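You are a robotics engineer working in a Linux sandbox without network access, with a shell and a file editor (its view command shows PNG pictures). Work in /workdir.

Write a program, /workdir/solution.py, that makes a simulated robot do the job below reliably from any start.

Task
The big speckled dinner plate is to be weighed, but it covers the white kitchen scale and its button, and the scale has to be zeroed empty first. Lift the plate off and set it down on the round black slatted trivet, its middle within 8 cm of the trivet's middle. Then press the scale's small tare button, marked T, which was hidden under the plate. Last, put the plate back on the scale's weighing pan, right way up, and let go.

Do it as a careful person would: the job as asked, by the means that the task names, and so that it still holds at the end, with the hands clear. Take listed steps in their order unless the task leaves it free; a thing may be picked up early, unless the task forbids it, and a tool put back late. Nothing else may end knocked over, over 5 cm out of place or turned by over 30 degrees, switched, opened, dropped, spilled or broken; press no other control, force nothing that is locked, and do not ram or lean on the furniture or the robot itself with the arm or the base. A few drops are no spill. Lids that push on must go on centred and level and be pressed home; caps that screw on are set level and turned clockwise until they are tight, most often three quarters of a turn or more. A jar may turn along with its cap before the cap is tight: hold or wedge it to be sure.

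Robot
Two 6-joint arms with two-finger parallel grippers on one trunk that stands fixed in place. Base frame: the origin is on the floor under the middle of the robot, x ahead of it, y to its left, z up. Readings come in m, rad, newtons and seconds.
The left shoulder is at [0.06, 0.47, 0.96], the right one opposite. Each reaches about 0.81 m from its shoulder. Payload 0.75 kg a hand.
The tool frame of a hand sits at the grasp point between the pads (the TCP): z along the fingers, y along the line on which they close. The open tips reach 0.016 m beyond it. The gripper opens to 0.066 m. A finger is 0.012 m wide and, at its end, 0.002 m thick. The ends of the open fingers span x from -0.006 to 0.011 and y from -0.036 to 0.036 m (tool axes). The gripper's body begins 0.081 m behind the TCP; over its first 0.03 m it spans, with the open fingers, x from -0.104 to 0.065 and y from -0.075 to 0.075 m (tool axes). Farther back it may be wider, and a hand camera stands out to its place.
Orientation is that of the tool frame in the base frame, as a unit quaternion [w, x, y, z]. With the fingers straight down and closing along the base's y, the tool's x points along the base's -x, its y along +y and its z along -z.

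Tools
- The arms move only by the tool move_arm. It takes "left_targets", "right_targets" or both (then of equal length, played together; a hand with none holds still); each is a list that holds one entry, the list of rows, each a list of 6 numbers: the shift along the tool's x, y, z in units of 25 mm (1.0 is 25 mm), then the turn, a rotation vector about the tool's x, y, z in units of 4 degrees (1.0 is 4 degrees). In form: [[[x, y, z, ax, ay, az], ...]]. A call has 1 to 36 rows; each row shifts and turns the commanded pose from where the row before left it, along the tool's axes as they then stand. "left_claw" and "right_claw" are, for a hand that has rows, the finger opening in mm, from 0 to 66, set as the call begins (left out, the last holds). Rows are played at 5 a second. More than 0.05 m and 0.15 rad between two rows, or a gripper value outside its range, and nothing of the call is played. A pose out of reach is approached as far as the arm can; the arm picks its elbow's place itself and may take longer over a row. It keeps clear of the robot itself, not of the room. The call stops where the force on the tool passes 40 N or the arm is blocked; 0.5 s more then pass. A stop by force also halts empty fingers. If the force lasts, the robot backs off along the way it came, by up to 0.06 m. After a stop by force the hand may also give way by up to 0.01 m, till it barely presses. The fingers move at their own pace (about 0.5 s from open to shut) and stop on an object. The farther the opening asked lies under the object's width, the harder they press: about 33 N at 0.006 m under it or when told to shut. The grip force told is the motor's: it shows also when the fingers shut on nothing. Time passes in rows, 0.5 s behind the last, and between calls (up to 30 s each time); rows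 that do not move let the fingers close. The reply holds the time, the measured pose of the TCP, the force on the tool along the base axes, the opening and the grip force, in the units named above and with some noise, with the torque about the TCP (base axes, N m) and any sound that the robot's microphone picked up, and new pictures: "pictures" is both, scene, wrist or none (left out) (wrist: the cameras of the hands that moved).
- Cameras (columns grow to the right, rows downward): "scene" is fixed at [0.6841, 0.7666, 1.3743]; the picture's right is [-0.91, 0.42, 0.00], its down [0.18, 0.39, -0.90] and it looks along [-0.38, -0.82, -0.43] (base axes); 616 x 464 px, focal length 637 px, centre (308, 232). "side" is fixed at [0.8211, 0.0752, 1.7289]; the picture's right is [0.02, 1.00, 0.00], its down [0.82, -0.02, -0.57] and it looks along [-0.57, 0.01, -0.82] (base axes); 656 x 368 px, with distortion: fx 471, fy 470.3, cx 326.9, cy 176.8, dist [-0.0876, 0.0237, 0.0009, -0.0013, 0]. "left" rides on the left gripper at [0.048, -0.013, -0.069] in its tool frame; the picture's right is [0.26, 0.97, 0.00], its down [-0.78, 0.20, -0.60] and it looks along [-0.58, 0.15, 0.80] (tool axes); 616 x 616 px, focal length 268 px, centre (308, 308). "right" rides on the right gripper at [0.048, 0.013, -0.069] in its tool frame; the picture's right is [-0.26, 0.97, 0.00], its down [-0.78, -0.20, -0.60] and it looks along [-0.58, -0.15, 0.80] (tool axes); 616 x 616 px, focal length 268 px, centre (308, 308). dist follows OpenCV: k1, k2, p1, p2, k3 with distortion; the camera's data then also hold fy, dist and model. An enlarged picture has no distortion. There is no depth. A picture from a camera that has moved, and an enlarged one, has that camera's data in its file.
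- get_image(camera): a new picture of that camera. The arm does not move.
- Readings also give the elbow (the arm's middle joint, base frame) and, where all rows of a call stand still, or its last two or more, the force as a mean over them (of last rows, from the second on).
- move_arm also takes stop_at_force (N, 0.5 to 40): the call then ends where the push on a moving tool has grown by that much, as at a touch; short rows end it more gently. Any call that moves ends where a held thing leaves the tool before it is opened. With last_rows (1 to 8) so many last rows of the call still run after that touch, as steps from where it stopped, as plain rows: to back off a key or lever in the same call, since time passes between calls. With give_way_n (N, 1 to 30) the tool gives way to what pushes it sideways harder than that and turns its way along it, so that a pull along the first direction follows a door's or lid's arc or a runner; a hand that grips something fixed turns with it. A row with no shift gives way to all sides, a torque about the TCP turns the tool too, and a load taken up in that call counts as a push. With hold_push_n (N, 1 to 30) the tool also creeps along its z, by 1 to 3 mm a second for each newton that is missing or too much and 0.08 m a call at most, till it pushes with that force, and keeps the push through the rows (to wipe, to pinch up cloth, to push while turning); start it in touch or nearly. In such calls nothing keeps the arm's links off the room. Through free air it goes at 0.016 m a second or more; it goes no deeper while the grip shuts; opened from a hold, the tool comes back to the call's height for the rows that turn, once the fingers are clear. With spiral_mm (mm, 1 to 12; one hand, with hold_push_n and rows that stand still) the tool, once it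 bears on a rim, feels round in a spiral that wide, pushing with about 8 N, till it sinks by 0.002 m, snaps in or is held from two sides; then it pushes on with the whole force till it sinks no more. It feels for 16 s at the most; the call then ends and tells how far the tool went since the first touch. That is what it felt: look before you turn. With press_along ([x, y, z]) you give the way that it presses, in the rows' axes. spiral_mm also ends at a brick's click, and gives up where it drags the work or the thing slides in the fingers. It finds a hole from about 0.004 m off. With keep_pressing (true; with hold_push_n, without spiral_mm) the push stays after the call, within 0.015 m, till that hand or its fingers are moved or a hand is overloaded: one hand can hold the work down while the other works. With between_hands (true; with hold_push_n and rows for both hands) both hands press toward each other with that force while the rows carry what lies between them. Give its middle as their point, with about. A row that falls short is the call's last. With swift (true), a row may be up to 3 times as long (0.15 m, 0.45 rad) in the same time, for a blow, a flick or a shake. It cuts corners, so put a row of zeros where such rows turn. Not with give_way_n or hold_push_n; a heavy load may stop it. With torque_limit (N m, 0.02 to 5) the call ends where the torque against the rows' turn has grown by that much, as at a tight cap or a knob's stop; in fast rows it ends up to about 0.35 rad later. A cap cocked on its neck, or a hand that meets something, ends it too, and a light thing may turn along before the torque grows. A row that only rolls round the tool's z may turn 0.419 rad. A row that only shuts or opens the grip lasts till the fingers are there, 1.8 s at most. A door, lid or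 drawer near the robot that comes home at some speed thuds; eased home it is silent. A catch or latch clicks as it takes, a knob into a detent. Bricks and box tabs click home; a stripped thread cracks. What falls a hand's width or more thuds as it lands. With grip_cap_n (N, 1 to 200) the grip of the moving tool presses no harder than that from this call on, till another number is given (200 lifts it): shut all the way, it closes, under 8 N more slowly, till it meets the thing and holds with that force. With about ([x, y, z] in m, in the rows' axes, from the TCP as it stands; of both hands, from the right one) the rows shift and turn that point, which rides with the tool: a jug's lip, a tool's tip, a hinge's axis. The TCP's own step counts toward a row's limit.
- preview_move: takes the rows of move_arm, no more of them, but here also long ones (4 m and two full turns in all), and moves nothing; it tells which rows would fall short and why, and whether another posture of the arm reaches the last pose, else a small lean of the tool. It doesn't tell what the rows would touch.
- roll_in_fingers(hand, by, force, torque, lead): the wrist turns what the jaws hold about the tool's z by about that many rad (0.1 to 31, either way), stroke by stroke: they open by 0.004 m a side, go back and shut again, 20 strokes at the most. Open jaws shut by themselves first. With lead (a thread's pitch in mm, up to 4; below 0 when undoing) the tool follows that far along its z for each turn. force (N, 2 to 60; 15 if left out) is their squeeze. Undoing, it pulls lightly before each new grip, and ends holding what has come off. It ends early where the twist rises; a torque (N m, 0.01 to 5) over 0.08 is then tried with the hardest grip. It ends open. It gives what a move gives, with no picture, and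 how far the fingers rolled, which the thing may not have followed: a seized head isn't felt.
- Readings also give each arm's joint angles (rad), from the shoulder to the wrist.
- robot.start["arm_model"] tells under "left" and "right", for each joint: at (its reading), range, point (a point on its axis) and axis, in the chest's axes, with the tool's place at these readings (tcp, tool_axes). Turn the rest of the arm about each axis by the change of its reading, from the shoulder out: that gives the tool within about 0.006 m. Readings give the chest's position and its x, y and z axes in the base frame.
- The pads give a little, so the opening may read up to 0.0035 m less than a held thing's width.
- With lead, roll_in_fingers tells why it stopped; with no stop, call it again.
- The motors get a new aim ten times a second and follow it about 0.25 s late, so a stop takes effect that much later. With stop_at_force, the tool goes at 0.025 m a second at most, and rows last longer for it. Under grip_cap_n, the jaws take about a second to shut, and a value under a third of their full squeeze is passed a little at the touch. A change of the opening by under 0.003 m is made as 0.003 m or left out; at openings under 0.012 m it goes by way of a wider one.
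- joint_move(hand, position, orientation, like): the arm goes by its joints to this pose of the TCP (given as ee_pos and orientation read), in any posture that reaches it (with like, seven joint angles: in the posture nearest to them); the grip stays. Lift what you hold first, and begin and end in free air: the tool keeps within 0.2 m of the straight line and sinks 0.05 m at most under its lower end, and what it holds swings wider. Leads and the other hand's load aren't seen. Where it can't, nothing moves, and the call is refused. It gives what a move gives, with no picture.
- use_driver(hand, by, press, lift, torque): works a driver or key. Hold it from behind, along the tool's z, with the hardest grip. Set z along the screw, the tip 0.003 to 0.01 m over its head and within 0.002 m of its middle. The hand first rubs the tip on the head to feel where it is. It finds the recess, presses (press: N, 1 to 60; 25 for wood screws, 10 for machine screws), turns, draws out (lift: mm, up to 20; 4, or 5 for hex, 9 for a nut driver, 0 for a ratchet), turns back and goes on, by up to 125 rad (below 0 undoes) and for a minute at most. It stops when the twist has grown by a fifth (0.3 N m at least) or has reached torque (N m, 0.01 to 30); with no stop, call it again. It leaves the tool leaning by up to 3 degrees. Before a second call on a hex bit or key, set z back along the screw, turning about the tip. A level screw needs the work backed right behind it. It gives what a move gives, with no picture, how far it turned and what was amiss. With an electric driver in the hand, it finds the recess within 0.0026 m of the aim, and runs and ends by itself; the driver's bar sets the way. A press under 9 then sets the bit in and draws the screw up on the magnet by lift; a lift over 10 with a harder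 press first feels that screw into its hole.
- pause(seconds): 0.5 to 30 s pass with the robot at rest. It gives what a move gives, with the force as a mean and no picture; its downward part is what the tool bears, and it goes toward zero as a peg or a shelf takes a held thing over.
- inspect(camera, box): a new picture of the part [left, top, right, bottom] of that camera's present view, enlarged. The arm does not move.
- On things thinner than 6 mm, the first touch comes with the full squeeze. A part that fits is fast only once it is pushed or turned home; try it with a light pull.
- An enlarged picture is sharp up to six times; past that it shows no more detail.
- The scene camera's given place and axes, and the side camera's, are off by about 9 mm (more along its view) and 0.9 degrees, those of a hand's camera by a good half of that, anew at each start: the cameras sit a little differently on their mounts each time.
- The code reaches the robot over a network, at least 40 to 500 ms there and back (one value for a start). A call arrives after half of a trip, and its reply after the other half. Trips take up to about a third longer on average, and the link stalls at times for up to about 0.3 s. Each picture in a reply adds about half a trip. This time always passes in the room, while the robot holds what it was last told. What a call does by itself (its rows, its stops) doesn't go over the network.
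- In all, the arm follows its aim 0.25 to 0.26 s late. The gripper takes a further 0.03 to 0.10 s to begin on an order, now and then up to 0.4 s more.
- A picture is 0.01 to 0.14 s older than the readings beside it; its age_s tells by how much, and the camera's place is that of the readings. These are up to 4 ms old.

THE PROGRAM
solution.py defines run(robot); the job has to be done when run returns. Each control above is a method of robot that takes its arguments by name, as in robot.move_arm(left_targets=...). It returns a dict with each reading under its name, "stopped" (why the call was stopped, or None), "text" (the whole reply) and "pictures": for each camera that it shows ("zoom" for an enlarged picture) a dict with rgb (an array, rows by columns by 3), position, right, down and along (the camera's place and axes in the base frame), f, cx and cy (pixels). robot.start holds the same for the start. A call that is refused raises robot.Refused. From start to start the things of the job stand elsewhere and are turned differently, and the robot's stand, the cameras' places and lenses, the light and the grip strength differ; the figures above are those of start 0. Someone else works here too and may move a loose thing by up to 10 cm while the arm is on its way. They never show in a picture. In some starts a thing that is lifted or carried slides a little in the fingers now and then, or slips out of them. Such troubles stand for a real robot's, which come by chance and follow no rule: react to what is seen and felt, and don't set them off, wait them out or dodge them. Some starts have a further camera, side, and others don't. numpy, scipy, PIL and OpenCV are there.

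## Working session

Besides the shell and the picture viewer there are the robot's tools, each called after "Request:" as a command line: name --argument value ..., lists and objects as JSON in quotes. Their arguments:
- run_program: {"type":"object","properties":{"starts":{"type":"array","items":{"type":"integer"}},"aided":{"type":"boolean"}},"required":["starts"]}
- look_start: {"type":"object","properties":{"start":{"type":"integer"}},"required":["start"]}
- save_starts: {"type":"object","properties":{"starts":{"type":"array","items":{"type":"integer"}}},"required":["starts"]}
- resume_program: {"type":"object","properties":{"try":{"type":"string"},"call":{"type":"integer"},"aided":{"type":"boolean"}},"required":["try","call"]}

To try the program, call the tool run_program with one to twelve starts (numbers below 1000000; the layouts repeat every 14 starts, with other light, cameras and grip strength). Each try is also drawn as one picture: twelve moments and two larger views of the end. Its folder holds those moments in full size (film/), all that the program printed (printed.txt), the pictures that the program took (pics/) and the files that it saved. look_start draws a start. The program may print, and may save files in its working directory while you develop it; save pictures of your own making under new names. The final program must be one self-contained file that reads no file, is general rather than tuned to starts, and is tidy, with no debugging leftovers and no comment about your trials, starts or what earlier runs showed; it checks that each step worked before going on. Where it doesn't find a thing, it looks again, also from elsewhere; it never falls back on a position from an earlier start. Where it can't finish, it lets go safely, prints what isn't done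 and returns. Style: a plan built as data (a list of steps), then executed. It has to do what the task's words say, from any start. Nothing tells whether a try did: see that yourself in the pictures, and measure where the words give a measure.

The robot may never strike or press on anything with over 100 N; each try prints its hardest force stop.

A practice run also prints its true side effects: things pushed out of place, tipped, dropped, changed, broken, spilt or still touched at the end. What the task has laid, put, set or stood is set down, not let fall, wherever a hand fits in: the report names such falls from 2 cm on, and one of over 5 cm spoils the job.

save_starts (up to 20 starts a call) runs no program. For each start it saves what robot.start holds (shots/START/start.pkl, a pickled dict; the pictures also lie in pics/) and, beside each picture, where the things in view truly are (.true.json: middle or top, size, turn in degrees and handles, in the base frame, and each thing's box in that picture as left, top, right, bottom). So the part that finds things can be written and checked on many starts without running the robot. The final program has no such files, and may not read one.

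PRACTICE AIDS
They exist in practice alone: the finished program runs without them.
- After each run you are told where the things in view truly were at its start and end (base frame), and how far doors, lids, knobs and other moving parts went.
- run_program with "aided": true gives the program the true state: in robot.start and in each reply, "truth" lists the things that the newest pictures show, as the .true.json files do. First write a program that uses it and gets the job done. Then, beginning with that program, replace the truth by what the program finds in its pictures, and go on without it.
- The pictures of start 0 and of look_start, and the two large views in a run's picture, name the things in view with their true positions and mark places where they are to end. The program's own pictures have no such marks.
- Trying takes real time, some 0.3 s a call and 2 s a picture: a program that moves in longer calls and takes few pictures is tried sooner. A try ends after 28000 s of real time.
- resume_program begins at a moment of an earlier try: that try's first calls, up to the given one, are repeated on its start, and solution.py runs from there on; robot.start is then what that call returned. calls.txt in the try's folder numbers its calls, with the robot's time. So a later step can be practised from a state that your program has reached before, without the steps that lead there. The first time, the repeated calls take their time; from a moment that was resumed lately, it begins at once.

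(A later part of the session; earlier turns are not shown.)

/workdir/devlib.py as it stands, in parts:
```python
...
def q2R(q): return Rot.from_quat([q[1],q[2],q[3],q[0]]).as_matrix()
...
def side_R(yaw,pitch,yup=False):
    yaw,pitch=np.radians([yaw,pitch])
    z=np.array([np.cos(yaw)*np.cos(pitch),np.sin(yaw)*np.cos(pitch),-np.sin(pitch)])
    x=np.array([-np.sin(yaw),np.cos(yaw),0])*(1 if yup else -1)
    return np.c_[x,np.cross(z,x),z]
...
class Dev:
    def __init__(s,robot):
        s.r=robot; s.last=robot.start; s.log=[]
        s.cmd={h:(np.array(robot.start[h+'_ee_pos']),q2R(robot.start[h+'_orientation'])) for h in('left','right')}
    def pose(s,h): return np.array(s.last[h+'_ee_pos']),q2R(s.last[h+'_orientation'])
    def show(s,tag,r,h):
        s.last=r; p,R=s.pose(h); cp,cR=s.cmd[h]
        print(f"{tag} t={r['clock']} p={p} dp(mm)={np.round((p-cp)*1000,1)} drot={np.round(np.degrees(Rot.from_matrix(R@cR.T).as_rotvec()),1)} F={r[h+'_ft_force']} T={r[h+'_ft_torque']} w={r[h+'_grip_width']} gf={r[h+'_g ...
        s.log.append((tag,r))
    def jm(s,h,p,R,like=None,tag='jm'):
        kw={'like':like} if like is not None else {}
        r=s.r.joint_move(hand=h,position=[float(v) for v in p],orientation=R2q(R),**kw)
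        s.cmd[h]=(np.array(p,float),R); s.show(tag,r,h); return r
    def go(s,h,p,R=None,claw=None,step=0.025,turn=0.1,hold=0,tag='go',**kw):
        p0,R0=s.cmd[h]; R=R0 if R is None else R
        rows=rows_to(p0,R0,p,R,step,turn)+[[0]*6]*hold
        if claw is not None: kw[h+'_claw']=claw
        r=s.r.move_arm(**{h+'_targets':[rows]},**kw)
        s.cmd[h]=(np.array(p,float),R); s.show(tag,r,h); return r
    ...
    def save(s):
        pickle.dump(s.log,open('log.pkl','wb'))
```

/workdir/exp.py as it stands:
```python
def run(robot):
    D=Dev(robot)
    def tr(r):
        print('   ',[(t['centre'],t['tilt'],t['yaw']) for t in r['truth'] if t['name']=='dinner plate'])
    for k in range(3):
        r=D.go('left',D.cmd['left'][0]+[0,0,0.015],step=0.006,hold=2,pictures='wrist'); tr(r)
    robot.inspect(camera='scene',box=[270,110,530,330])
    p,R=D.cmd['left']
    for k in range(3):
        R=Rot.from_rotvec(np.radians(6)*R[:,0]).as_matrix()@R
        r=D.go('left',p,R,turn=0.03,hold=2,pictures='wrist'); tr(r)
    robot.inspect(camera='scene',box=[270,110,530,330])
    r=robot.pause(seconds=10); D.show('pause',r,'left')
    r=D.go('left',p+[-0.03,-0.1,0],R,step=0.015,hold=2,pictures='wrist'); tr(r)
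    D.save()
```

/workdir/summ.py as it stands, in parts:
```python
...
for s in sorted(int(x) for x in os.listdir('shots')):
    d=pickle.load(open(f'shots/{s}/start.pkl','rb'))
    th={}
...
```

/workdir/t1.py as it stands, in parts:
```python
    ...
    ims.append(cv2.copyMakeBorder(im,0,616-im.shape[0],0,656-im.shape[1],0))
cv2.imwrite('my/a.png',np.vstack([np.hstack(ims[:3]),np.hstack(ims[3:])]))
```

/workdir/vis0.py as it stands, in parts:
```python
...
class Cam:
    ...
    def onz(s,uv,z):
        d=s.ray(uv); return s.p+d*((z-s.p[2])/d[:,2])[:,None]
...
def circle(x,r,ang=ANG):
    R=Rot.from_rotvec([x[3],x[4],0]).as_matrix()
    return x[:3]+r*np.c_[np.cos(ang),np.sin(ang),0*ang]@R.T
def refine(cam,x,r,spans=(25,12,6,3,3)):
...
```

```bash
cd /workdir; cat > fingerfit.py <<'E'
from vis0 import *
from devlib import q2R
import pickle
np.set_printoptions(precision=4,suppress=True,linewidth=200)
# model for the +y finger, y relative to its pad.  A: outer edge on camera side, B: tip's end, C: pad's far edge
def segs(m,w):
    out=[]
    for sgn in (1,-1):
        a0=np.array([m[0],m[1],0.0155]); a1=np.array([m[2],m[3],-0.008])
        b0=np.array([m[4],m[5],m[6]]);  b1=np.array([m[7],m[5],m[6]])
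        c0=np.array([m[7],m[5],0.015]); c1=np.array([m[8],m[9],-0.012])
        for p,q,n,lo,hi in((a0,a1,14,.05,1),(b0,b1,6,.15,.85),(c0,c1,14,.05,1)):
            P=p+(q-p)*np.linspace(lo,hi,n)[:,None]; T=np.tile(q-p,(n,1))
            S=np.array([1,sgn,1]); out.append(((P+[0,w/2,0])*S,T*S,np.tile((np.array([0,w/2+0.004,0.002]))*S,(n,1))))
    return [np.vstack(z) for z in zip(*out)]
class V:
    def __init__(s,pic,r,key,hand='left'):
        s.cam=Cam(pic); p=np.array(r[hand+'_ee_pos']); R=q2R(r[hand+'_orientation'])
        s.cam.p=R.T@(s.cam.p-p); s.cam.R=R.T@s.cam.R; s.w=r[hand+'_grip_width']; s.key=key
        s.g=np.log(s.cam.gray+15)
    def proj(s,P,e):
        q=((P-s.cam.p-e[:3])@s.cam.R)@Rot.from_rotvec(e[3:]).as_matrix()
        return q[...,:2]/q[...,2:]*s.cam.f+s.cam.c
    def geo(s,m,e):
        P,T,I=segs(m,s.w); uv=s.proj(P,e); t=s.proj(P+T*0.01,e)-uv; n=np.c_[t[:,1],-t[:,0]]; n/=np.linalg.norm(n,axis=1)[:,None]
        n*=np.sign(np.sum(n*(uv-s.proj(I,e)),1))[:,None]
        return uv,n
    def edges(s,m,e,span):
        uv,n=s.geo(m,e); k=np.arange(-span-1,span+1.01,0.25); S=uv[:,None]+n[:,None]*k[None,:,None]
        g=map_coordinates(s.cam.gray,[S[...,1],S[...,0]],order=1); d=(g[:,8:]-g[:,:-8])*(g[:,:-8]<60+0.25*g[:,8:]); j=d.argmax(1)
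        return uv+n*k[j+4][:,None],n,d.max(1)>12
m=np.array([0.006,0.002,0.011,0.011,0.006,0,0.016,-0.006,-0.006,0.0])
views=[]
for s in range(20):
    d=pickle.load(open(f'shots/{s}/start.pkl','rb')); views.append(V(d['pictures']['left'],d,s))
print([ (v.cam.p,v.cam.R) for v in views[:2]])
log=pickle.load(open('runs/003_start1/log.pkl','rb'))
for t,r in log[1:3]: views.append(V(r['pictures']['left'],r,1))
E_=np.zeros((20,6))
G=np.stack(np.meshgrid(*[np.arange(-.014,.0141,.001)]*3),-1).reshape(-1,3)
for v in views[:20]:
    P,T,I=segs(m,v.w); uv,n=v.geo(m,np.zeros(6)); g=cv2.GaussianBlur(v.g,(0,0),1.5)
    q=(P[None]-G[:,None]-v.cam.p)@v.cam.R; U=q[...,:2]/q[...,2:]*v.cam.f+v.cam.c
    a=U+2.5*n; b=U-2.5*n
    sc=np.clip(map_coordinates(g,[a[...,1],a[...,0]],order=0)-map_coordinates(g,[b[...,1],b[...,0]],order=0),-.3,.6).mean(1)
    E_[v.key,:3]=G[sc.argmax()]
for span in (6,4,3,2,2):
    obs=[v.edges(m,E_[v.key],span*(1 if i<20 else 1.5)) for i,v in enumerate(views)]
    def f(x):
        mm=x[:10]; E=x[10:].reshape(20,6); out=[]
        for v,(t,n,ok) in zip(views,obs):
            r=np.sum((v.proj(segs(mm,v.w)[0],E[v.key])-t)*n,1)[ok]; out.append(np.sign(r)*np.sqrt(np.log1p((r/0.7)**2)))
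        out.append((E/[.004,.004,.004,.006,.006,.006]).ravel()); out.append([(mm[6]-0.016)/0.0003,(mm[7]+0.006)/0.0005,mm[5]/0.0003,(mm[4]-0.006)/0.001])
        return np.concatenate(out)
    r=least_squares(f,np.r_[m,E_.ravel()],x_scale=0.001,max_nfev=8); m=r.x[:10]; E_=r.x[10:].reshape(20,6)
    print(span,m*1000,np.mean(r.fun**2))
print(np.c_[E_[:,:3]*1000,np.degrees(E_[:,3:])].round(1)); print(E_.mean(0),E_.std(0))
ims=[]
for v in views[:10]+views[20:]:
    im=cv2.resize(v.cam.rgb[190:400,130:500,::-1],None,fx=1.3,fy=1.3); im=(255*(im/255.)**0.6).astype(np.uint8)
    for p in v.geo(m,E_[v.key])[0]: cv2.circle(im,tuple(np.round((p-[130,190]+.5)*1.3-.5).astype(int)),1,(0,255,0),-1)
    ims.append(im)
cv2.imwrite('my/a.png',np.vstack([np.hstack(ims[i:i+4]) for i in (0,4,8)]))
E
time python3 fingerfit.py
```

```text
[(array([ 0.0477, -0.0134, -0.0699]), array([[ 0.2556, -0.7761, -0.5765],
       [ 0.9668,  0.2051,  0.1524],
       [-0.0001, -0.5963,  0.8027]])), (array([ 0.0474, -0.0131, -0.0703]), array([[ 0.2556, -0.7763, -0.5762],
       [ 0.9668,  0.2052,  0.1524],
       [-0.0001, -0.596 ,  0.803 ]]))]
6 [  5.2671   2.0101  10.0735  12.2023   5.7414   0.29    16.0904  -5.2649 -12.6588   2.416 ] 0.23699976876448
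4 [  5.0038   2.1024   9.8403  12.238    5.9844   0.3101  16.0746  -5.2671 -14.9218   2.9799] 0.19534904236063638
3 [  5.0329   2.0075   9.8711  12.1326   6.0004   0.2869  16.055   -5.2674 -14.8232   2.8847] 0.18545626336605092
2 [  5.0087   2.0991   9.8909  12.1016   6.0018   0.3009  16.0468  -5.2741 -14.8364   2.9122] 0.17996567663556912
2 [  5.015    2.0706   9.9409  11.9601   5.9954   0.2894  16.0558  -5.269  -14.8316   2.9016] 0.17899637112578445
[[  0.6   1.8  -6.6  -0.2  -0.2   0.2]
 [  2.5  -0.9   3.8  -0.3  -0.1  -0.2]
 [  1.1   0.7  -0.    0.1  -0.1  -0.1]
 [ -4.2   2.8   2.8   0.3   0.2  -0.6]
 [ -4.3  -4.2   1.8  -0.   -0.1   0.6]
 [  0.4   1.2 -11.    0.1  -0.1   0. ]
 [ -3.    3.3  -0.6  -0.1   0.2  -0.5]
 [  4.8   6.5   1.5  -0.    0.1  -0.1]
 [ -2.7  -3.7  -1.5   0.   -0.4  -0.1]
 [-10.8   3.2   2.4   0.    0.1   0.2]
 [ -5.1  -4.    4.1  -0.2  -0.1  -0.2]
 [ -2.3   2.8  -1.5   0.2   0.1  -0.3]
 [ -3.2  -0.1  -4.7  -0.1   0.1  -0.2]
 [ -4.9   1.9   3.8  -0.2  -0.    0.2]
 [ -2.5   4.4   3.3   0.1   0.3   0.1]
 [  1.1   0.1   1.1  -0.2  -0.    0.1]
 [ -2.1  -0.5   2.6   0.2   0.1   0.3]
 [  0.7  -5.4  -1.7   0.   -0.1  -0.4]
 [ -4.9   3.7  -9.4  -0.3   0.3  -0.4]
 [ -7.9   3.3   8.1  -0.1   0.1  -0.1]]
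[-0.0023  0.0008 -0.0001 -0.0005  0.0004 -0.0013] [0.0036 0.0031 0.0046 0.0027 0.0029 0.005 ]
real	0m51.835s
user	0m50.755s
sys	0m4.644s
```

View /workdir/my/a.png

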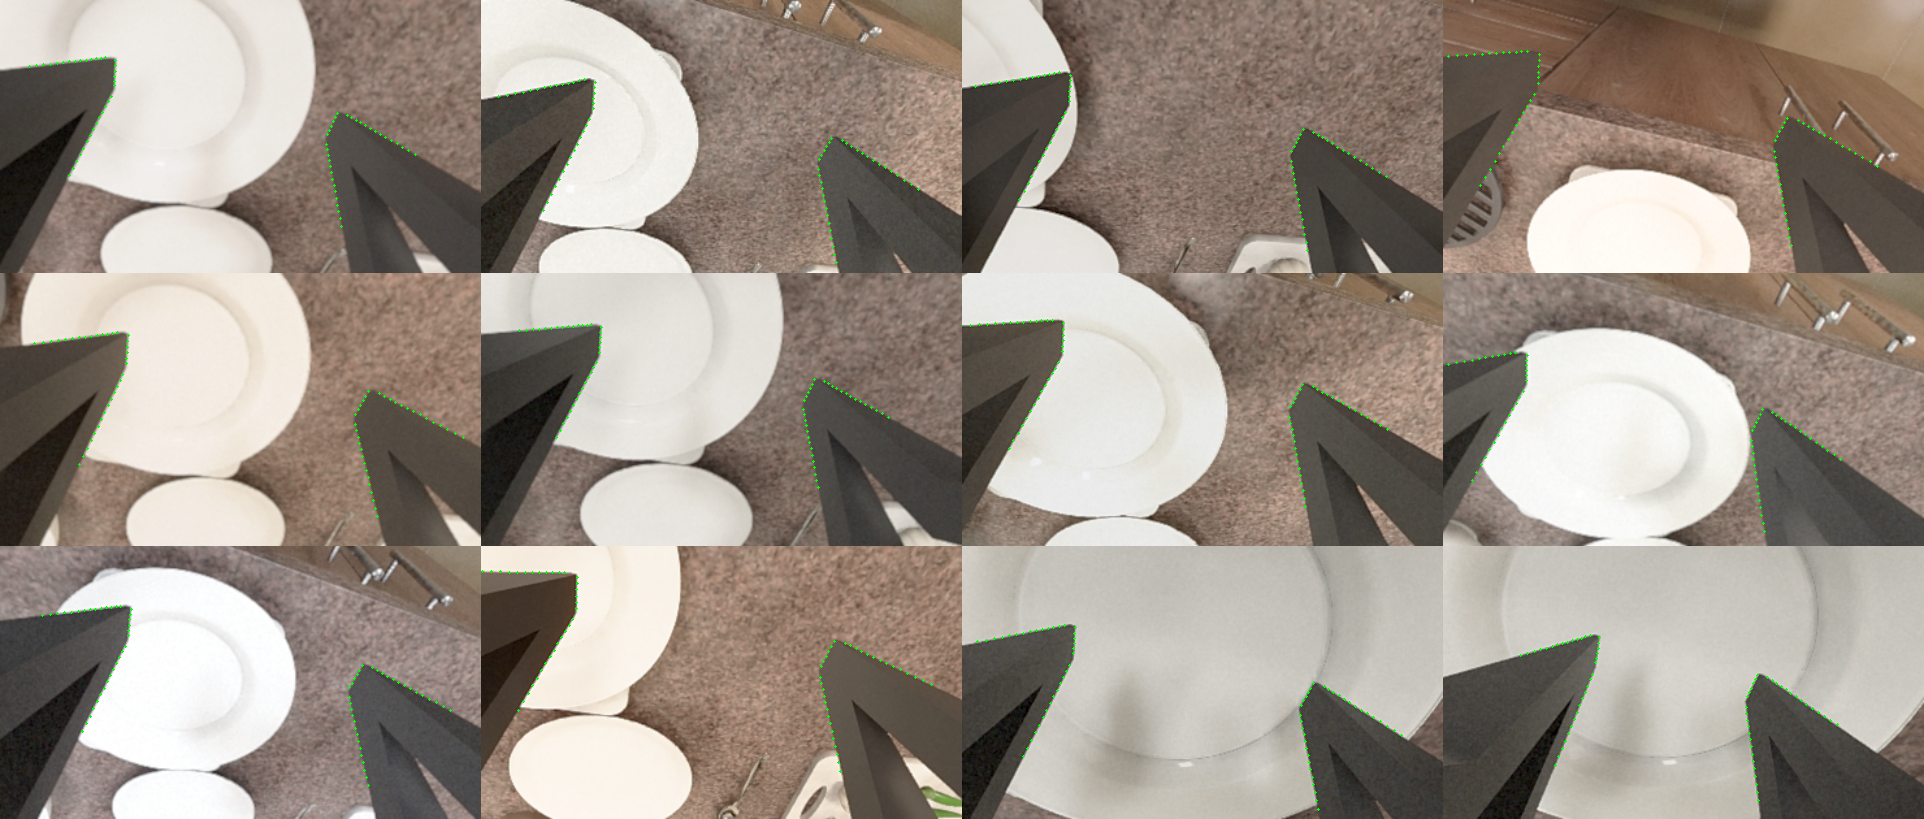

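```bash
cd /workdir; cat > calib0.py <<'E'
def finger_outline(w):
    edges=[((5.0,2.1,15.5),(9.9,12.0,-8),14),((4.3,0.3,16),(-3.6,0.3,16),6),((-5.7,0.4,13.7),(-14.8,2.9,-12),14)]
    P=np.vstack([np.linspace(a,b,n) for a,b,n in edges])/1000+[0,w/2,0]
    T=np.vstack([np.tile(np.subtract(b,a),(n,1)) for a,b,n in edges])/1000
    I=np.tile([0,w/2+0.004,0.002],(len(P),1)); M=[1,-1,1]
    return np.vstack([P,P*M]),np.vstack([T,T*M]),np.vstack([I,I*M])
def cam_offset(r,hand='left'):
    cam=Cam(r['pictures'][hand]); p=np.array(r[hand+'_ee_pos']); R=q2R(r[hand+'_orientation'])
    cam.p=R.T@(cam.p-p); cam.R=R.T@cam.R
    P,T,I=finger_outline(r[hand+'_grip_width'])
    uv=cam.proj(P); t=cam.proj(P+T*0.01)-uv; n=np.c_[t[:,1],-t[:,0]]; n/=np.linalg.norm(n,axis=1)[:,None]
    n*=np.sign(np.sum(n*(uv-cam.proj(I)),1))[:,None]
    d=np.zeros(3)
    for span,step,blur,reach in((0.016,0.001,1.5,2.5),(0.0012,0.0002,0.5,1.2)):
        G=d+np.stack(np.meshgrid(*[np.arange(-span,span+1e-6,step)]*3),-1).reshape(-1,3)
        g=cv2.GaussianBlur(np.log(cam.gray+15) if step>0.0005 else cam.gray/100,(0,0),blur); U=cam.proj(P[None]-G[:,None]); a=U+reach*n; b=U-reach*n
        df=map_coordinates(g,[a[...,1],a[...,0]],order=1)-map_coordinates(g,[b[...,1],b[...,0]],order=1)
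        sc=(np.clip(df,-.3,.6) if step>0.0005 else df/(abs(df).max(0)+0.1)).mean(1); d=G[sc.argmax()]
    return d
E
cat > exp.py <<'E'
def look_R(pic,Rt,cpos,target,v=170):
    Rc=Rt.T@np.c_[pic['right'],pic['down'],pic['along']]
    a=np.array(target)-cpos; a/=np.linalg.norm(a); r=np.array([0,1.,0]); r-=a*(r@a); r/=np.linalg.norm(r)
    C=np.c_[r,np.cross(a,r),a]@Rot.from_rotvec([-np.arctan((308-v)/268),0,0]).as_matrix()
    return Rot.from_matrix(C@Rc.T).as_matrix()
def U(y): return np.array([np.cos(np.radians(y)),np.sin(np.radians(y)),0])
def run(robot):
    D=Dev(robot); T={}
    def tr(r,tag=''):
        for t in r.get('truth',[]): T[t['name']+('T' if 'top' in t else '')]=t
        print('     truth',tag,[(t['name'][:6],t['centre'],t.get('tilt'),t.get('now')) for t in r.get('truth',[]) if t['name'] in('dinner plate','trivet','kitchen scale','kitchen scale tare button') and 'centre' in t],[l for l in r['text'].split('\n') if not l.startswith(('left','right','chest','clock','truth'))])
    def obs(tag):
        r=robot.get_image(camera='right'); D.log.append(('obs_'+tag,r)); tr(r,tag); return r
    tr(robot.start)
    d=cam_offset(robot.start); print('cam',d)
    pr,Rr=D.pose('right'); pic=robot.start['pictures']['right']; off=Rr.T@(pic['position']-pr)
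    cp=np.array([0.34,-0.17,1.30]); Ro=look_R(pic,Rr,cp,[0.46,-0.02,0.93])
    D.go('right',cp-Ro@off,Ro,claw=0,step=0.04)
    obs('start')
    def pick_yaw(c):
        for y in range(-10,-60,-5):
            w=np.array(c)-0.28*U(y); w[2]=1.02
            if np.linalg.norm(w-[0.06,0.47,0.96])<0.55 and w[0]>0.10: break
        return y
    def grasp(c):
        yaw=pick_yaw(c); R=side_R(yaw,27); u=U(yaw); print('yaw',yaw)
        p=c-0.19*u; p[2]=1.06
        D.jm('left',p,R,like=[1.1,0,0,2.4,-1.8,0.8,-2.3])
        r=D.go('left',p,claw=26,hold=2,pictures='wrist',tag='look'); tr(r)
        c=T['dinner plate']['centre']
        x,ok,_=refine(Cam(r['pictures']['left']),[c[0],c[1],c[2]+0.009,0,0],0.114); print(x,ok.mean())
        def edge(x): return circle(x,0.114,np.radians([yaw+180]))[0]+R@d
        def target(x,back): return edge(x)+R[:,2]*(0.015-back)+[0,0,0.004]
        D.go('left',target(x,0.065))
        r=D.go('left',target(x,0.045),step=0.01,hold=2,pictures='wrist',tag='pre')
        x,ok,_=refine(Cam(r['pictures']['left']),x,0.114,(12,6,3,3)); print(x,ok.mean())
        off=D.cmd['left'][0]-D.pose('left')[0]
        r=D.go('left',target(x,0.0)+off,step=0.01,hold=2,pictures='wrist',tag='in')
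        print('   miss',D.pose('left')[0]-target(x,0))
        g=target(x,0.0); ctr=x[:3]+R@d
        r=D.go('left',D.cmd['left'][0],claw=0,hold=5,tag='shut')
        r=D.go('left',g+[0,0,0.055],side_R(yaw,15),step=0.008,hold=2,pictures='wrist',tag='lift'); obs('lift')
        return yaw,g[2],ctr-[c[0],c[1],ctr[2]]
    def place(yaw0,z,c,yaw):
        z1=D.cmd['left'][0][2]; c0=D.cmd['left'][0]+0.099*U(yaw0); lane=min(c0[0],c[0])-0.015
        def at(c,y,zz): p=np.array([c[0],c[1],zz])-0.099*U(y); return p
        D.go('left',at([lane,c0[1]],yaw0,z1),side_R(yaw0,15),step=0.01)
        ym=(yaw+yaw0)/2
        D.go('left',at([lane,(c0[1]+c[1])/2],ym,z1),side_R(ym,15),step=0.015,tag='half'); obs('half')
        D.go('left',at([lane,c[1]],yaw,z1),side_R(yaw,15),step=0.015)
        D.go('left',at(c,yaw,z1),step=0.01,hold=2,pictures='wrist',tag='over'); obs('over')
        D.go('left',at(c,yaw,z+0.026),step=0.005,hold=2,tag='touch'); obs('touch')
        D.go('left',D.cmd['left'][0],claw=16,hold=2,tag='open')
        D.go('left',at(c,yaw,z+0.001),side_R(yaw,27),step=0.005,hold=2,tag='down',pictures='wrist'); obs('down')
        D.go('left',D.cmd['left'][0]-0.05*side_R(yaw,15)[:,2],claw=22,step=0.01,tag='out')
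        D.go('left',D.cmd['left'][0]-0.03*U(yaw)+[0,0,0.09],claw=66,tag='up',pictures='wrist'); obs('placed')
    yaw,z,bias=grasp(np.array(T['dinner plate']['centre']))
    c=np.array(T['trivet']['centre']); y2=pick_yaw(c)
    place(yaw,z,c+bias-0.008*U(y2),y2)
    b=np.array(T['kitchen scale']['centre'])+[-0.086,-0.055,0.012]
    R=side_R(-10,80)
    D.jm('left',b+[0,0.02,0.13],R,like=[0.9,0,0,1.8,-0.3,1.4,-0.8])
    r=D.go('left',D.cmd['left'][0],claw=0,hold=3,pictures='wrist',tag='scale'); tr(r)
    r=D.go('left',b+[0,0,0.05],hold=2,pictures='wrist',tag='hover'); tr(r)
    b=np.array(T['kitchen scale']['centre'])+[-0.086,-0.055,0.012]
    cam=Cam(r['pictures']['left']); pm,Rm=D.pose('left'); cam.p=cam.p+Rm@d
    n,lab,st,cen=cv2.connectedComponentsWithStats(cv2.morphologyEx((cam.gray<90).astype(np.uint8),cv2.MORPH_CLOSE,np.ones((7,7))))
    k=[i for i in range(1,n) if 300<st[i,4]<2500]; k=min(k,key=lambda i:np.linalg.norm(cen[i]-cam.proj(b)))
    b2=cam.onz(cen[k],b[2])[0]; print('button',b,b2,st[k])
    off=D.cmd['left'][0]-pm
    D.go('left',b2-0.016*R[:,2]+[0,0,0.015]+off,step=0.008,hold=2,pictures='wrist',tag='near')
    r=D.go('left',D.cmd['left'][0]-[0,0,0.035],step=0.003,stop_at_force=10,pictures='wrist',tag='press'); tr(r)
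    D.cmd['left']=D.pose('left')
    r=D.go('left',D.cmd['left'][0]+[0,0.02,0.1],claw=66,pictures='wrist',tag='pressed'); tr(r); obs('pressed')
    yaw,z,bias=grasp(np.array(T['dinner plate']['centre']))
    c=np.array(T['kitchen scale']['centre'])+[0.015,0,0]
    place(yaw,z,c+bias,-10)
    for t,r in D.log:
        if 'pictures' in r: r['pictures']={k:{**v,'rgb':cv2.imencode('.png',v['rgb'])[1]} for k,v in r['pictures'].items()}
    D.save()
E
cat devlib.py vis0.py calib0.py exp.py > solution.py
```

```text
(no output)
```

Request:
run_program --starts '[1]' --aided true

```text
start 1: the program ran to its end; ended at 106 s after 53 calls; force stops 0; side effects: none; picture: runs/005_start1/film.png
truly, at the start (base frame, m): dinner plate middle [0.449, 0.205, 0.939], turned -90.0 degrees; trivet top [0.394, -0.056, 0.928], turned 11.0 degrees; kitchen scale tare button middle [0.385, 0.15, 0.929], slid to -0.0 (shut 0.0, open 0.002); kitchen scale pan top [0.489, 0.205, 0.928], turned -90.0 degrees; trivet middle [0.394, -0.056, 0.919], turned 11.0 degrees; kitchen scale middle [0.471, 0.205, 0.919], turned -90.0 degrees; sauce bowl middle [0.665, 0.035, 0.944], turned -90.0 degrees; serving plate middle [0.68, 0.275, 0.92], turned -90.0 degrees
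truly, at the end (base frame, m): dinner plate middle [0.485, 0.207, 0.939], turned -66.0 degrees; trivet top [0.394, -0.056, 0.928], turned 11.0 degrees; kitchen scale tare button middle [0.385, 0.15, 0.929], slid to -0.0 (shut 0.0, open 0.002); kitchen scale pan top [0.489, 0.205, 0.928], turned -90.0 degrees; kitchen scale middle [0.471, 0.205, 0.919], turned -90.0 degrees; trivet middle [0.394, -0.056, 0.919], turned 11.0 degrees; serving plate middle [0.68, 0.275, 0.92], turned -90.0 degrees; sauce bowl middle [0.665, 0.035, 0.944], turned -90.0 degrees; tablespoon middle [0.625, -0.335, 0.919], turned 82.0 degrees
truly, parts that move: kitchen scale tare button slides from 0 (shut) to 2 (open) mm: -0 at the start, -0 to -0 on the way, -0 at the end; right pan cupboard door turns from 0 (shut) to 108 (open) degrees: 0 at the start, 0 to 0 on the way, 0 at the end; top drawer unit drawer slides from 0 (shut) to 475 (open) mm: 0 at the start, 0 to 0 on the way, 0 at the end
3.1 q=[1.573, 0.056, 0.0, 2.323, -1.604, 1.127, -2.412] stop=None
     truth half [('dinner', [0.332, 0.085, 0.962], 9, None), ('kitche', [0.385, 0.15, 0.929], None, -0.0), ('trivet', [0.394, -0.056, 0.919], 0, None), ('kitche', [0.471, 0.205, 0.919], 0, None)] ['taken']
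go t=87.8 p=[0.2348 0.227  0.9896] dp(mm)=[ 0.  -0.5 -8.7] drot=[1.6 1.1 0.2] F=[2.7, -12.6, -8.8] T=[0.05, 0.54, -0.4] w=0.0026 gf=33.2 q=[1.637, -0.169, 0.0, 2.564, -1.443, 1.297, -2.375] stop=None
over t=92.2 p=[0.3864 0.2316 0.9888] dp(mm)=[-2.8  4.1 -9.5] drot=[0.9 1.6 0.3] F=[-9.2, 8.5, -1.2] T=[0.05, 0.16, 0.35] w=0.0026 gf=32.8 q=[0.983, -0.061, 0.0, 2.44, -1.948, 0.846, -2.318] stop=None
     truth over [('dinner', [0.485, 0.21, 0.967], 9, None), ('kitche', [0.385, 0.15, 0.929], None, -0.0), ('kitche', [0.471, 0.205, 0.919], 0, None), ('trivet', [0.394, -0.056, 0.919], 0, None)] ['taken']
touch t=95.2 p=[0.3887 0.2281 0.9655] dp(mm)=[-0.5  0.6 -3.8] drot=[0.2 1.1 0.1] F=[0.5, -0.5, 5.3] T=[-0.01, 0.55, -0.13] w=0.0026 gf=33.6 q=[0.981, 0.028, 0.0, 2.456, -2.044, 0.897, -2.175] stop=None
     truth touch [('dinner', [0.487, 0.206, 0.947], 8, None), ('kitche', [0.385, 0.15, 0.929], None, -0.0), ('kitche', [0.471, 0.205, 0.919], 0, None), ('trivet', [0.394, -0.056, 0.919], 0, None)] ['taken']
open t=98.2 p=[0.3886 0.2287 0.9643] dp(mm)=[-0.6  1.2 -5. ] drot=[0.6 1.3 0.2] F=[-1.5, 1.2, -1.0] T=[0.04, -0.33, 0.12] w=0.0168 gf=0.9 q=[0.981, 0.03, 0.0, 2.456, -2.039, 0.895, -2.182] stop=None
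down t=100.6 p=[0.3891 0.2293 0.9425] dp(mm)=[-0.1  1.8 -1.8] drot=[ 0.5 -0.3 -0.3] F=[-5.9, 3.8, 1.9] T=[0.14, -0.4, 0.22] w=0.0162 gf=0.1 q=[0.939, 0.012, 0.0, 2.414, -1.869, 0.703, -2.36] stop=None
     truth down [('dinner', [0.485, 0.207, 0.939], 0, None), ('kitche', [0.385, 0.15, 0.929], None, -0.0), ('kitche', [0.471, 0.205, 0.919], 0, None), ('trivet', [0.394, -0.056, 0.919], 0, None)] ['taken']
out t=103.3 p=[0.3422 0.2358 0.9489] dp(mm)=[ 0.6 -0.1 -8.3] drot=[0.9 1.  0.1] F=[6.4, -9.5, -6.3] T=[-0.1, 0.2, -0.3] w=0.0221 gf=0.0 q=[1.084, -0.098, 0.0, 2.499, -1.682, 0.782, -2.45] stop=None
up t=104.9 p=[0.312  0.2425 1.0356] dp(mm)=[ -0.1   1.4 -11.6] drot=[1.6 0.8 0. ] F=[2.3, 0.0, -8.6] T=[-0.15, 0.06, -0.28] w=0.066 gf=0.2 q=[1.197, -0.379, 0.0, 2.402, -1.279, 0.916, -2.957] stop=None
     truth placed [('dinner', [0.485, 0.207, 0.939], 0, None), ('kitche', [0.385, 0.15, 0.929], None, -0.0), ('kitche', [0.471, 0.205, 0.919], 0, None), ('trivet', [0.394, -0.056, 0.919], 0, None)] ['taken']
```

```bash
cd /workdir; R=runs/005_start1; cut -c1-150 $R/printed.txt | sed -n 2,48p | grep -v "^     truth" ; grep -A1 '^press ' $R/printed.txt | cut -c150-; cat > show.py <<'E'
import sys,pickle,cv2,numpy as np
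# show.py run cols width tag[:cam][#k] ...
log=pickle.load(open(f'runs/{sys.argv[1]}/log.pkl','rb')); cols,w=int(sys.argv[2]),int(sys.argv[3]); ims=[]
for a in sys.argv[4:]:
    t,_,k=a.partition('#'); L=[r for tt,r in log if tt==t and r.get('pictures')]
    p=list(L[int(k or 0)]['pictures'].values())[-1]; im=cv2.imdecode(p['rgb'],1)[...,::-1].copy()
    im=cv2.resize(im,(w,w*im.shape[0]//im.shape[1]),interpolation=cv2.INTER_AREA); im=np.pad(im[:w],((0,max(0,w-im.shape[0])),(0,0),(0,0))); cv2.putText(im,a,(5,20),0,0.6,(0,255,0),2); ims.append(im)
while len(ims)%cols: ims.append(ims[0]*0)
cv2.imwrite('my/a.png',np.vstack([np.hstack(ims[i:i+cols]) for i in range(0,len(ims),cols)]))
E
python3 show.py 005_start1 4 480 obs_start obs_lift obs_half obs_placed scale hover near press
```

```text
cam [ 0.002  -0.0008  0.0036]
go t=3.5 p=[ 0.3747 -0.1281  1.2198] dp(mm)=[-24.5  15.2 -24. ] drot=[-3.2  1.9 -4.1] F=[-6.6, -5.7, -5.6] T=[0.23, -0.23, -0.1] w=0.0 gf=25.3 q=[0.77
yaw -10
jm t=7.5 p=[0.2621 0.2373 1.0541] dp(mm)=[ 0.2 -0.7 -5.9] drot=[0.8 0.7 0.6] F=[1.4, -11.1, 1.4] T=[0.09, 0.03, 0.37] w=0.066 gf=0.1 q=[1.436, -0.435,
look t=9.1 p=[0.2621 0.2373 1.0543] dp(mm)=[ 0.2 -0.7 -5.7] drot=[0.9 0.4 0.4] F=[1.4, -9.3, 2.0] T=[0.12, 0.03, 0.29] w=0.0261 gf=0.0 q=[1.436, -0.43
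[0.4419 0.2118 0.9454 0.0253 0.0112] 0.8583333333333333
go t=10.9 p=[0.2882 0.2375 0.973 ] dp(mm)=[-0.8  0.7  0.1] drot=[-0.2  0.1  0.3] F=[-2.1, -1.9, 5.3] T=[0.07, -0.14, 0.31] w=0.0261 gf=0.0 q=[1.314, -
pre t=12.8 p=[0.3049 0.2373 0.9598] dp(mm)=[-1.6  3.6 -4. ] drot=[0.6 0.4 0.1] F=[-5.6, 8.6, 2.4] T=[0.05, -0.17, 0.33] w=0.0261 gf=0.1 q=[1.239, -0.1
[ 0.4451  0.2203  0.9513  0.0823 -0.0293] 0.39166666666666666
in t=15.3 p=[0.3483 0.2353 0.9454] dp(mm)=[-2.5  3.7 -4.5] drot=[0.5 0.2 0.1] F=[-7.2, 6.9, 2.1] T=[0.09, -0.17, 0.28] w=0.0261 gf=0.1 q=[1.065, -0.07
   miss [-0.0009  0.0001 -0.0005]
shut t=17.6 p=[0.3506 0.2332 0.9492] dp(mm)=[-0.2  1.6 -0.7] drot=[ 0.8 -0.2 -0.2] F=[-4.8, 5.7, 3.0] T=[0.07, -0.94, 0.11] w=0.0059 gf=33.1 q=[1.061,
lift t=20.3 p=[0.3486 0.2354 0.9853] dp(mm)=[ -0.6   0.2 -15.6] drot=[1.9 1.7 0.1] F=[4.0, -13.6, -9.8] T=[0.06, 0.56, 0.01] w=0.0023 gf=33.1 q=[1.112
go t=23.3 p=[0.2729 0.2352 0.9905] dp(mm)=[  0.   -0.  -10.4] drot=[1.6 1.2 0.1] F=[4.6, -12.2, -9.7] T=[0.08, 0.6, -0.39] w=0.0023 gf=32.5 q=[1.454, 
half t=26.0 p=[0.2728 0.1098 0.9902] dp(mm)=[ -0.1   4.5 -10.7] drot=[1.3 1.  0.1] F=[1.0, 12.5, -1.7] T=[0.03, 0.54, -0.38] w=0.0023 gf=33.4 q=[1.499
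go t=29.1 p=[ 0.273  -0.0202  0.9855] dp(mm)=[  0.1   4.5 -15.4] drot=[1.6 1.1 0. ] F=[1.0, 16.3, -2.4] T=[0.02, 0.42, -0.39] w=0.0023 gf=32.8 q=[1.51
over t=30.7 p=[ 0.2852 -0.0204  0.9856] dp(mm)=[ -2.7   4.3 -15.3] drot=[1.7 1.2 0.4] F=[-3.7, 15.9, -1.8] T=[0.11, 0.37, 0.4] w=0.0023 gf=32.2 q=[1.4
touch t=33.6 p=[ 0.2863 -0.0231  0.963 ] dp(mm)=[-1.6  1.6 -8.9] drot=[1.1 0.8 0.3] F=[-0.8, -2.2, 3.4] T=[0.18, 0.11, 0.41] w=0.0023 gf=33.5 q=[1.492
open t=36.5 p=[ 0.2858 -0.0226  0.9623] dp(mm)=[-2.1  2.1 -9.6] drot=[0.9 0.9 0.5] F=[0.7, 0.4, 0.4] T=[-0.01, 0.26, -0.25] w=0.0165 gf=0.4 q=[1.492, 
down t=38.9 p=[ 0.2866 -0.023   0.9398] dp(mm)=[-1.3  1.7 -7.1] drot=[ 1.1 -0.9  0. ] F=[-3.1, 5.5, 3.0] T=[0.15, -0.42, 0.34] w=0.0172 gf=3.9 q=[1.46
out t=41.3 p=[ 0.2423 -0.0157  0.939 ] dp(mm)=[  2.    0.6 -20.8] drot=[2.1 0.1 0.2] F=[3.3, -17.0, -3.4] T=[-0.03, 0.16, -0.34] w=0.0224 gf=0.8 q=[1.
up t=42.9 p=[ 0.2111 -0.0126  1.0243] dp(mm)=[  0.3  -1.5 -25.5] drot=[2.8 0.  0.3] F=[1.5, -0.6, -7.5] T=[-0.16, 0.05, -0.31] w=0.066 gf=0.1 q=[1.623
jm t=48.3 p=[0.3854 0.168  1.0399] dp(mm)=[  0.4  -2.  -21.1] drot=[ 2.   1.9 -0.5] F=[-0.6, -1.2, -7.9] T=[-0.22, -0.32, -0.09] w=0.066 gf=0.0 q=[0.7
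scale t=50.4 p=[0.3853 0.1687 1.0421] dp(mm)=[  0.3  -1.3 -18.9] drot=[ 1.9  1.9 -0.2] F=[-0.3, 0.1, -7.0] T=[-0.32, -0.19, -0.06] w=0.0 gf=26.1 q=[0.
hover t=52.5 p=[0.3848 0.1505 0.9787] dp(mm)=[-0.2  0.5 -2.3] drot=[0.5 0.4 0.1] F=[2.2, -1.4, 6.1] T=[0.22, 0.33, 0.04] w=0.0 gf=25.8 q=[0.822, 0.262
button [0.385 0.15  0.931] [0.4523 0.0929 0.931 ] [143  62  33  28 393]
near t=56.3 p=[0.4472 0.0939 0.9558] dp(mm)=[-2.6  1.  -8.3] drot=[0.8 0.6 0.1] F=[-14.8, 15.8, -5.5] T=[-0.19, -0.28, 0.0] w=0.0 gf=26.1 q=[0.81, 0.5
press t=60.2 p=[0.4478 0.0926 0.9258] dp(mm)=[-2.  -0.3 -3.3] drot=[ 0.6  0.5 -0.1] F=[-5.4, 6.1, -4.3] T=[-0.22, -0.24, -0.02] w=0.0 gf=25.5 q=[0.81,
pressed t=62.2 p=[0.4495 0.1118 1.0102] dp(mm)=[  1.7  -0.8 -15.6] drot=[1.4 1.7 0.2] F=[0.3, -0.7, -8.1] T=[-0.18, -0.25, 0.03] w=0.066 gf=0.0 q=[0.7
yaw -30
jm t=67.8 p=[0.1844 0.0548 1.0468] dp(mm)=[  0.9  -1.2 -13.2] drot=[1.6 0.3 0.4] F=[-1.4, -13.7, 0.3] T=[0.09, 0.03, 0.41] w=0.066 gf=0.0 q=[1.662, -0
look t=69.3 p=[0.1836 0.0547 1.0468] dp(mm)=[  0.1  -1.3 -13.2] drot=[1.9 0.2 0.2] F=[0.7, -7.3, -3.7] T=[-0.06, -0.08, -0.08] w=0.0261 gf=0.1 q=[1.66
[ 0.3436 -0.0302  0.9451  0.0294  0.002 ] 0.9833333333333333
, 0.606, 0.0, 1.133, -0.106, 1.278, 2.227] stop=stopped in row 12 (left hand): the force on the tool changed by as much as was asked; the commanded pose now lies on the row's line, as far along as the tool got
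'trivet', [0.394, -0.056, 0.919], 0, None)] ["stopped in row 12 (left hand): the force on the tool changed by as much as was asked; the commanded pose now lies on the row's line, as far along as the tool got"]
```

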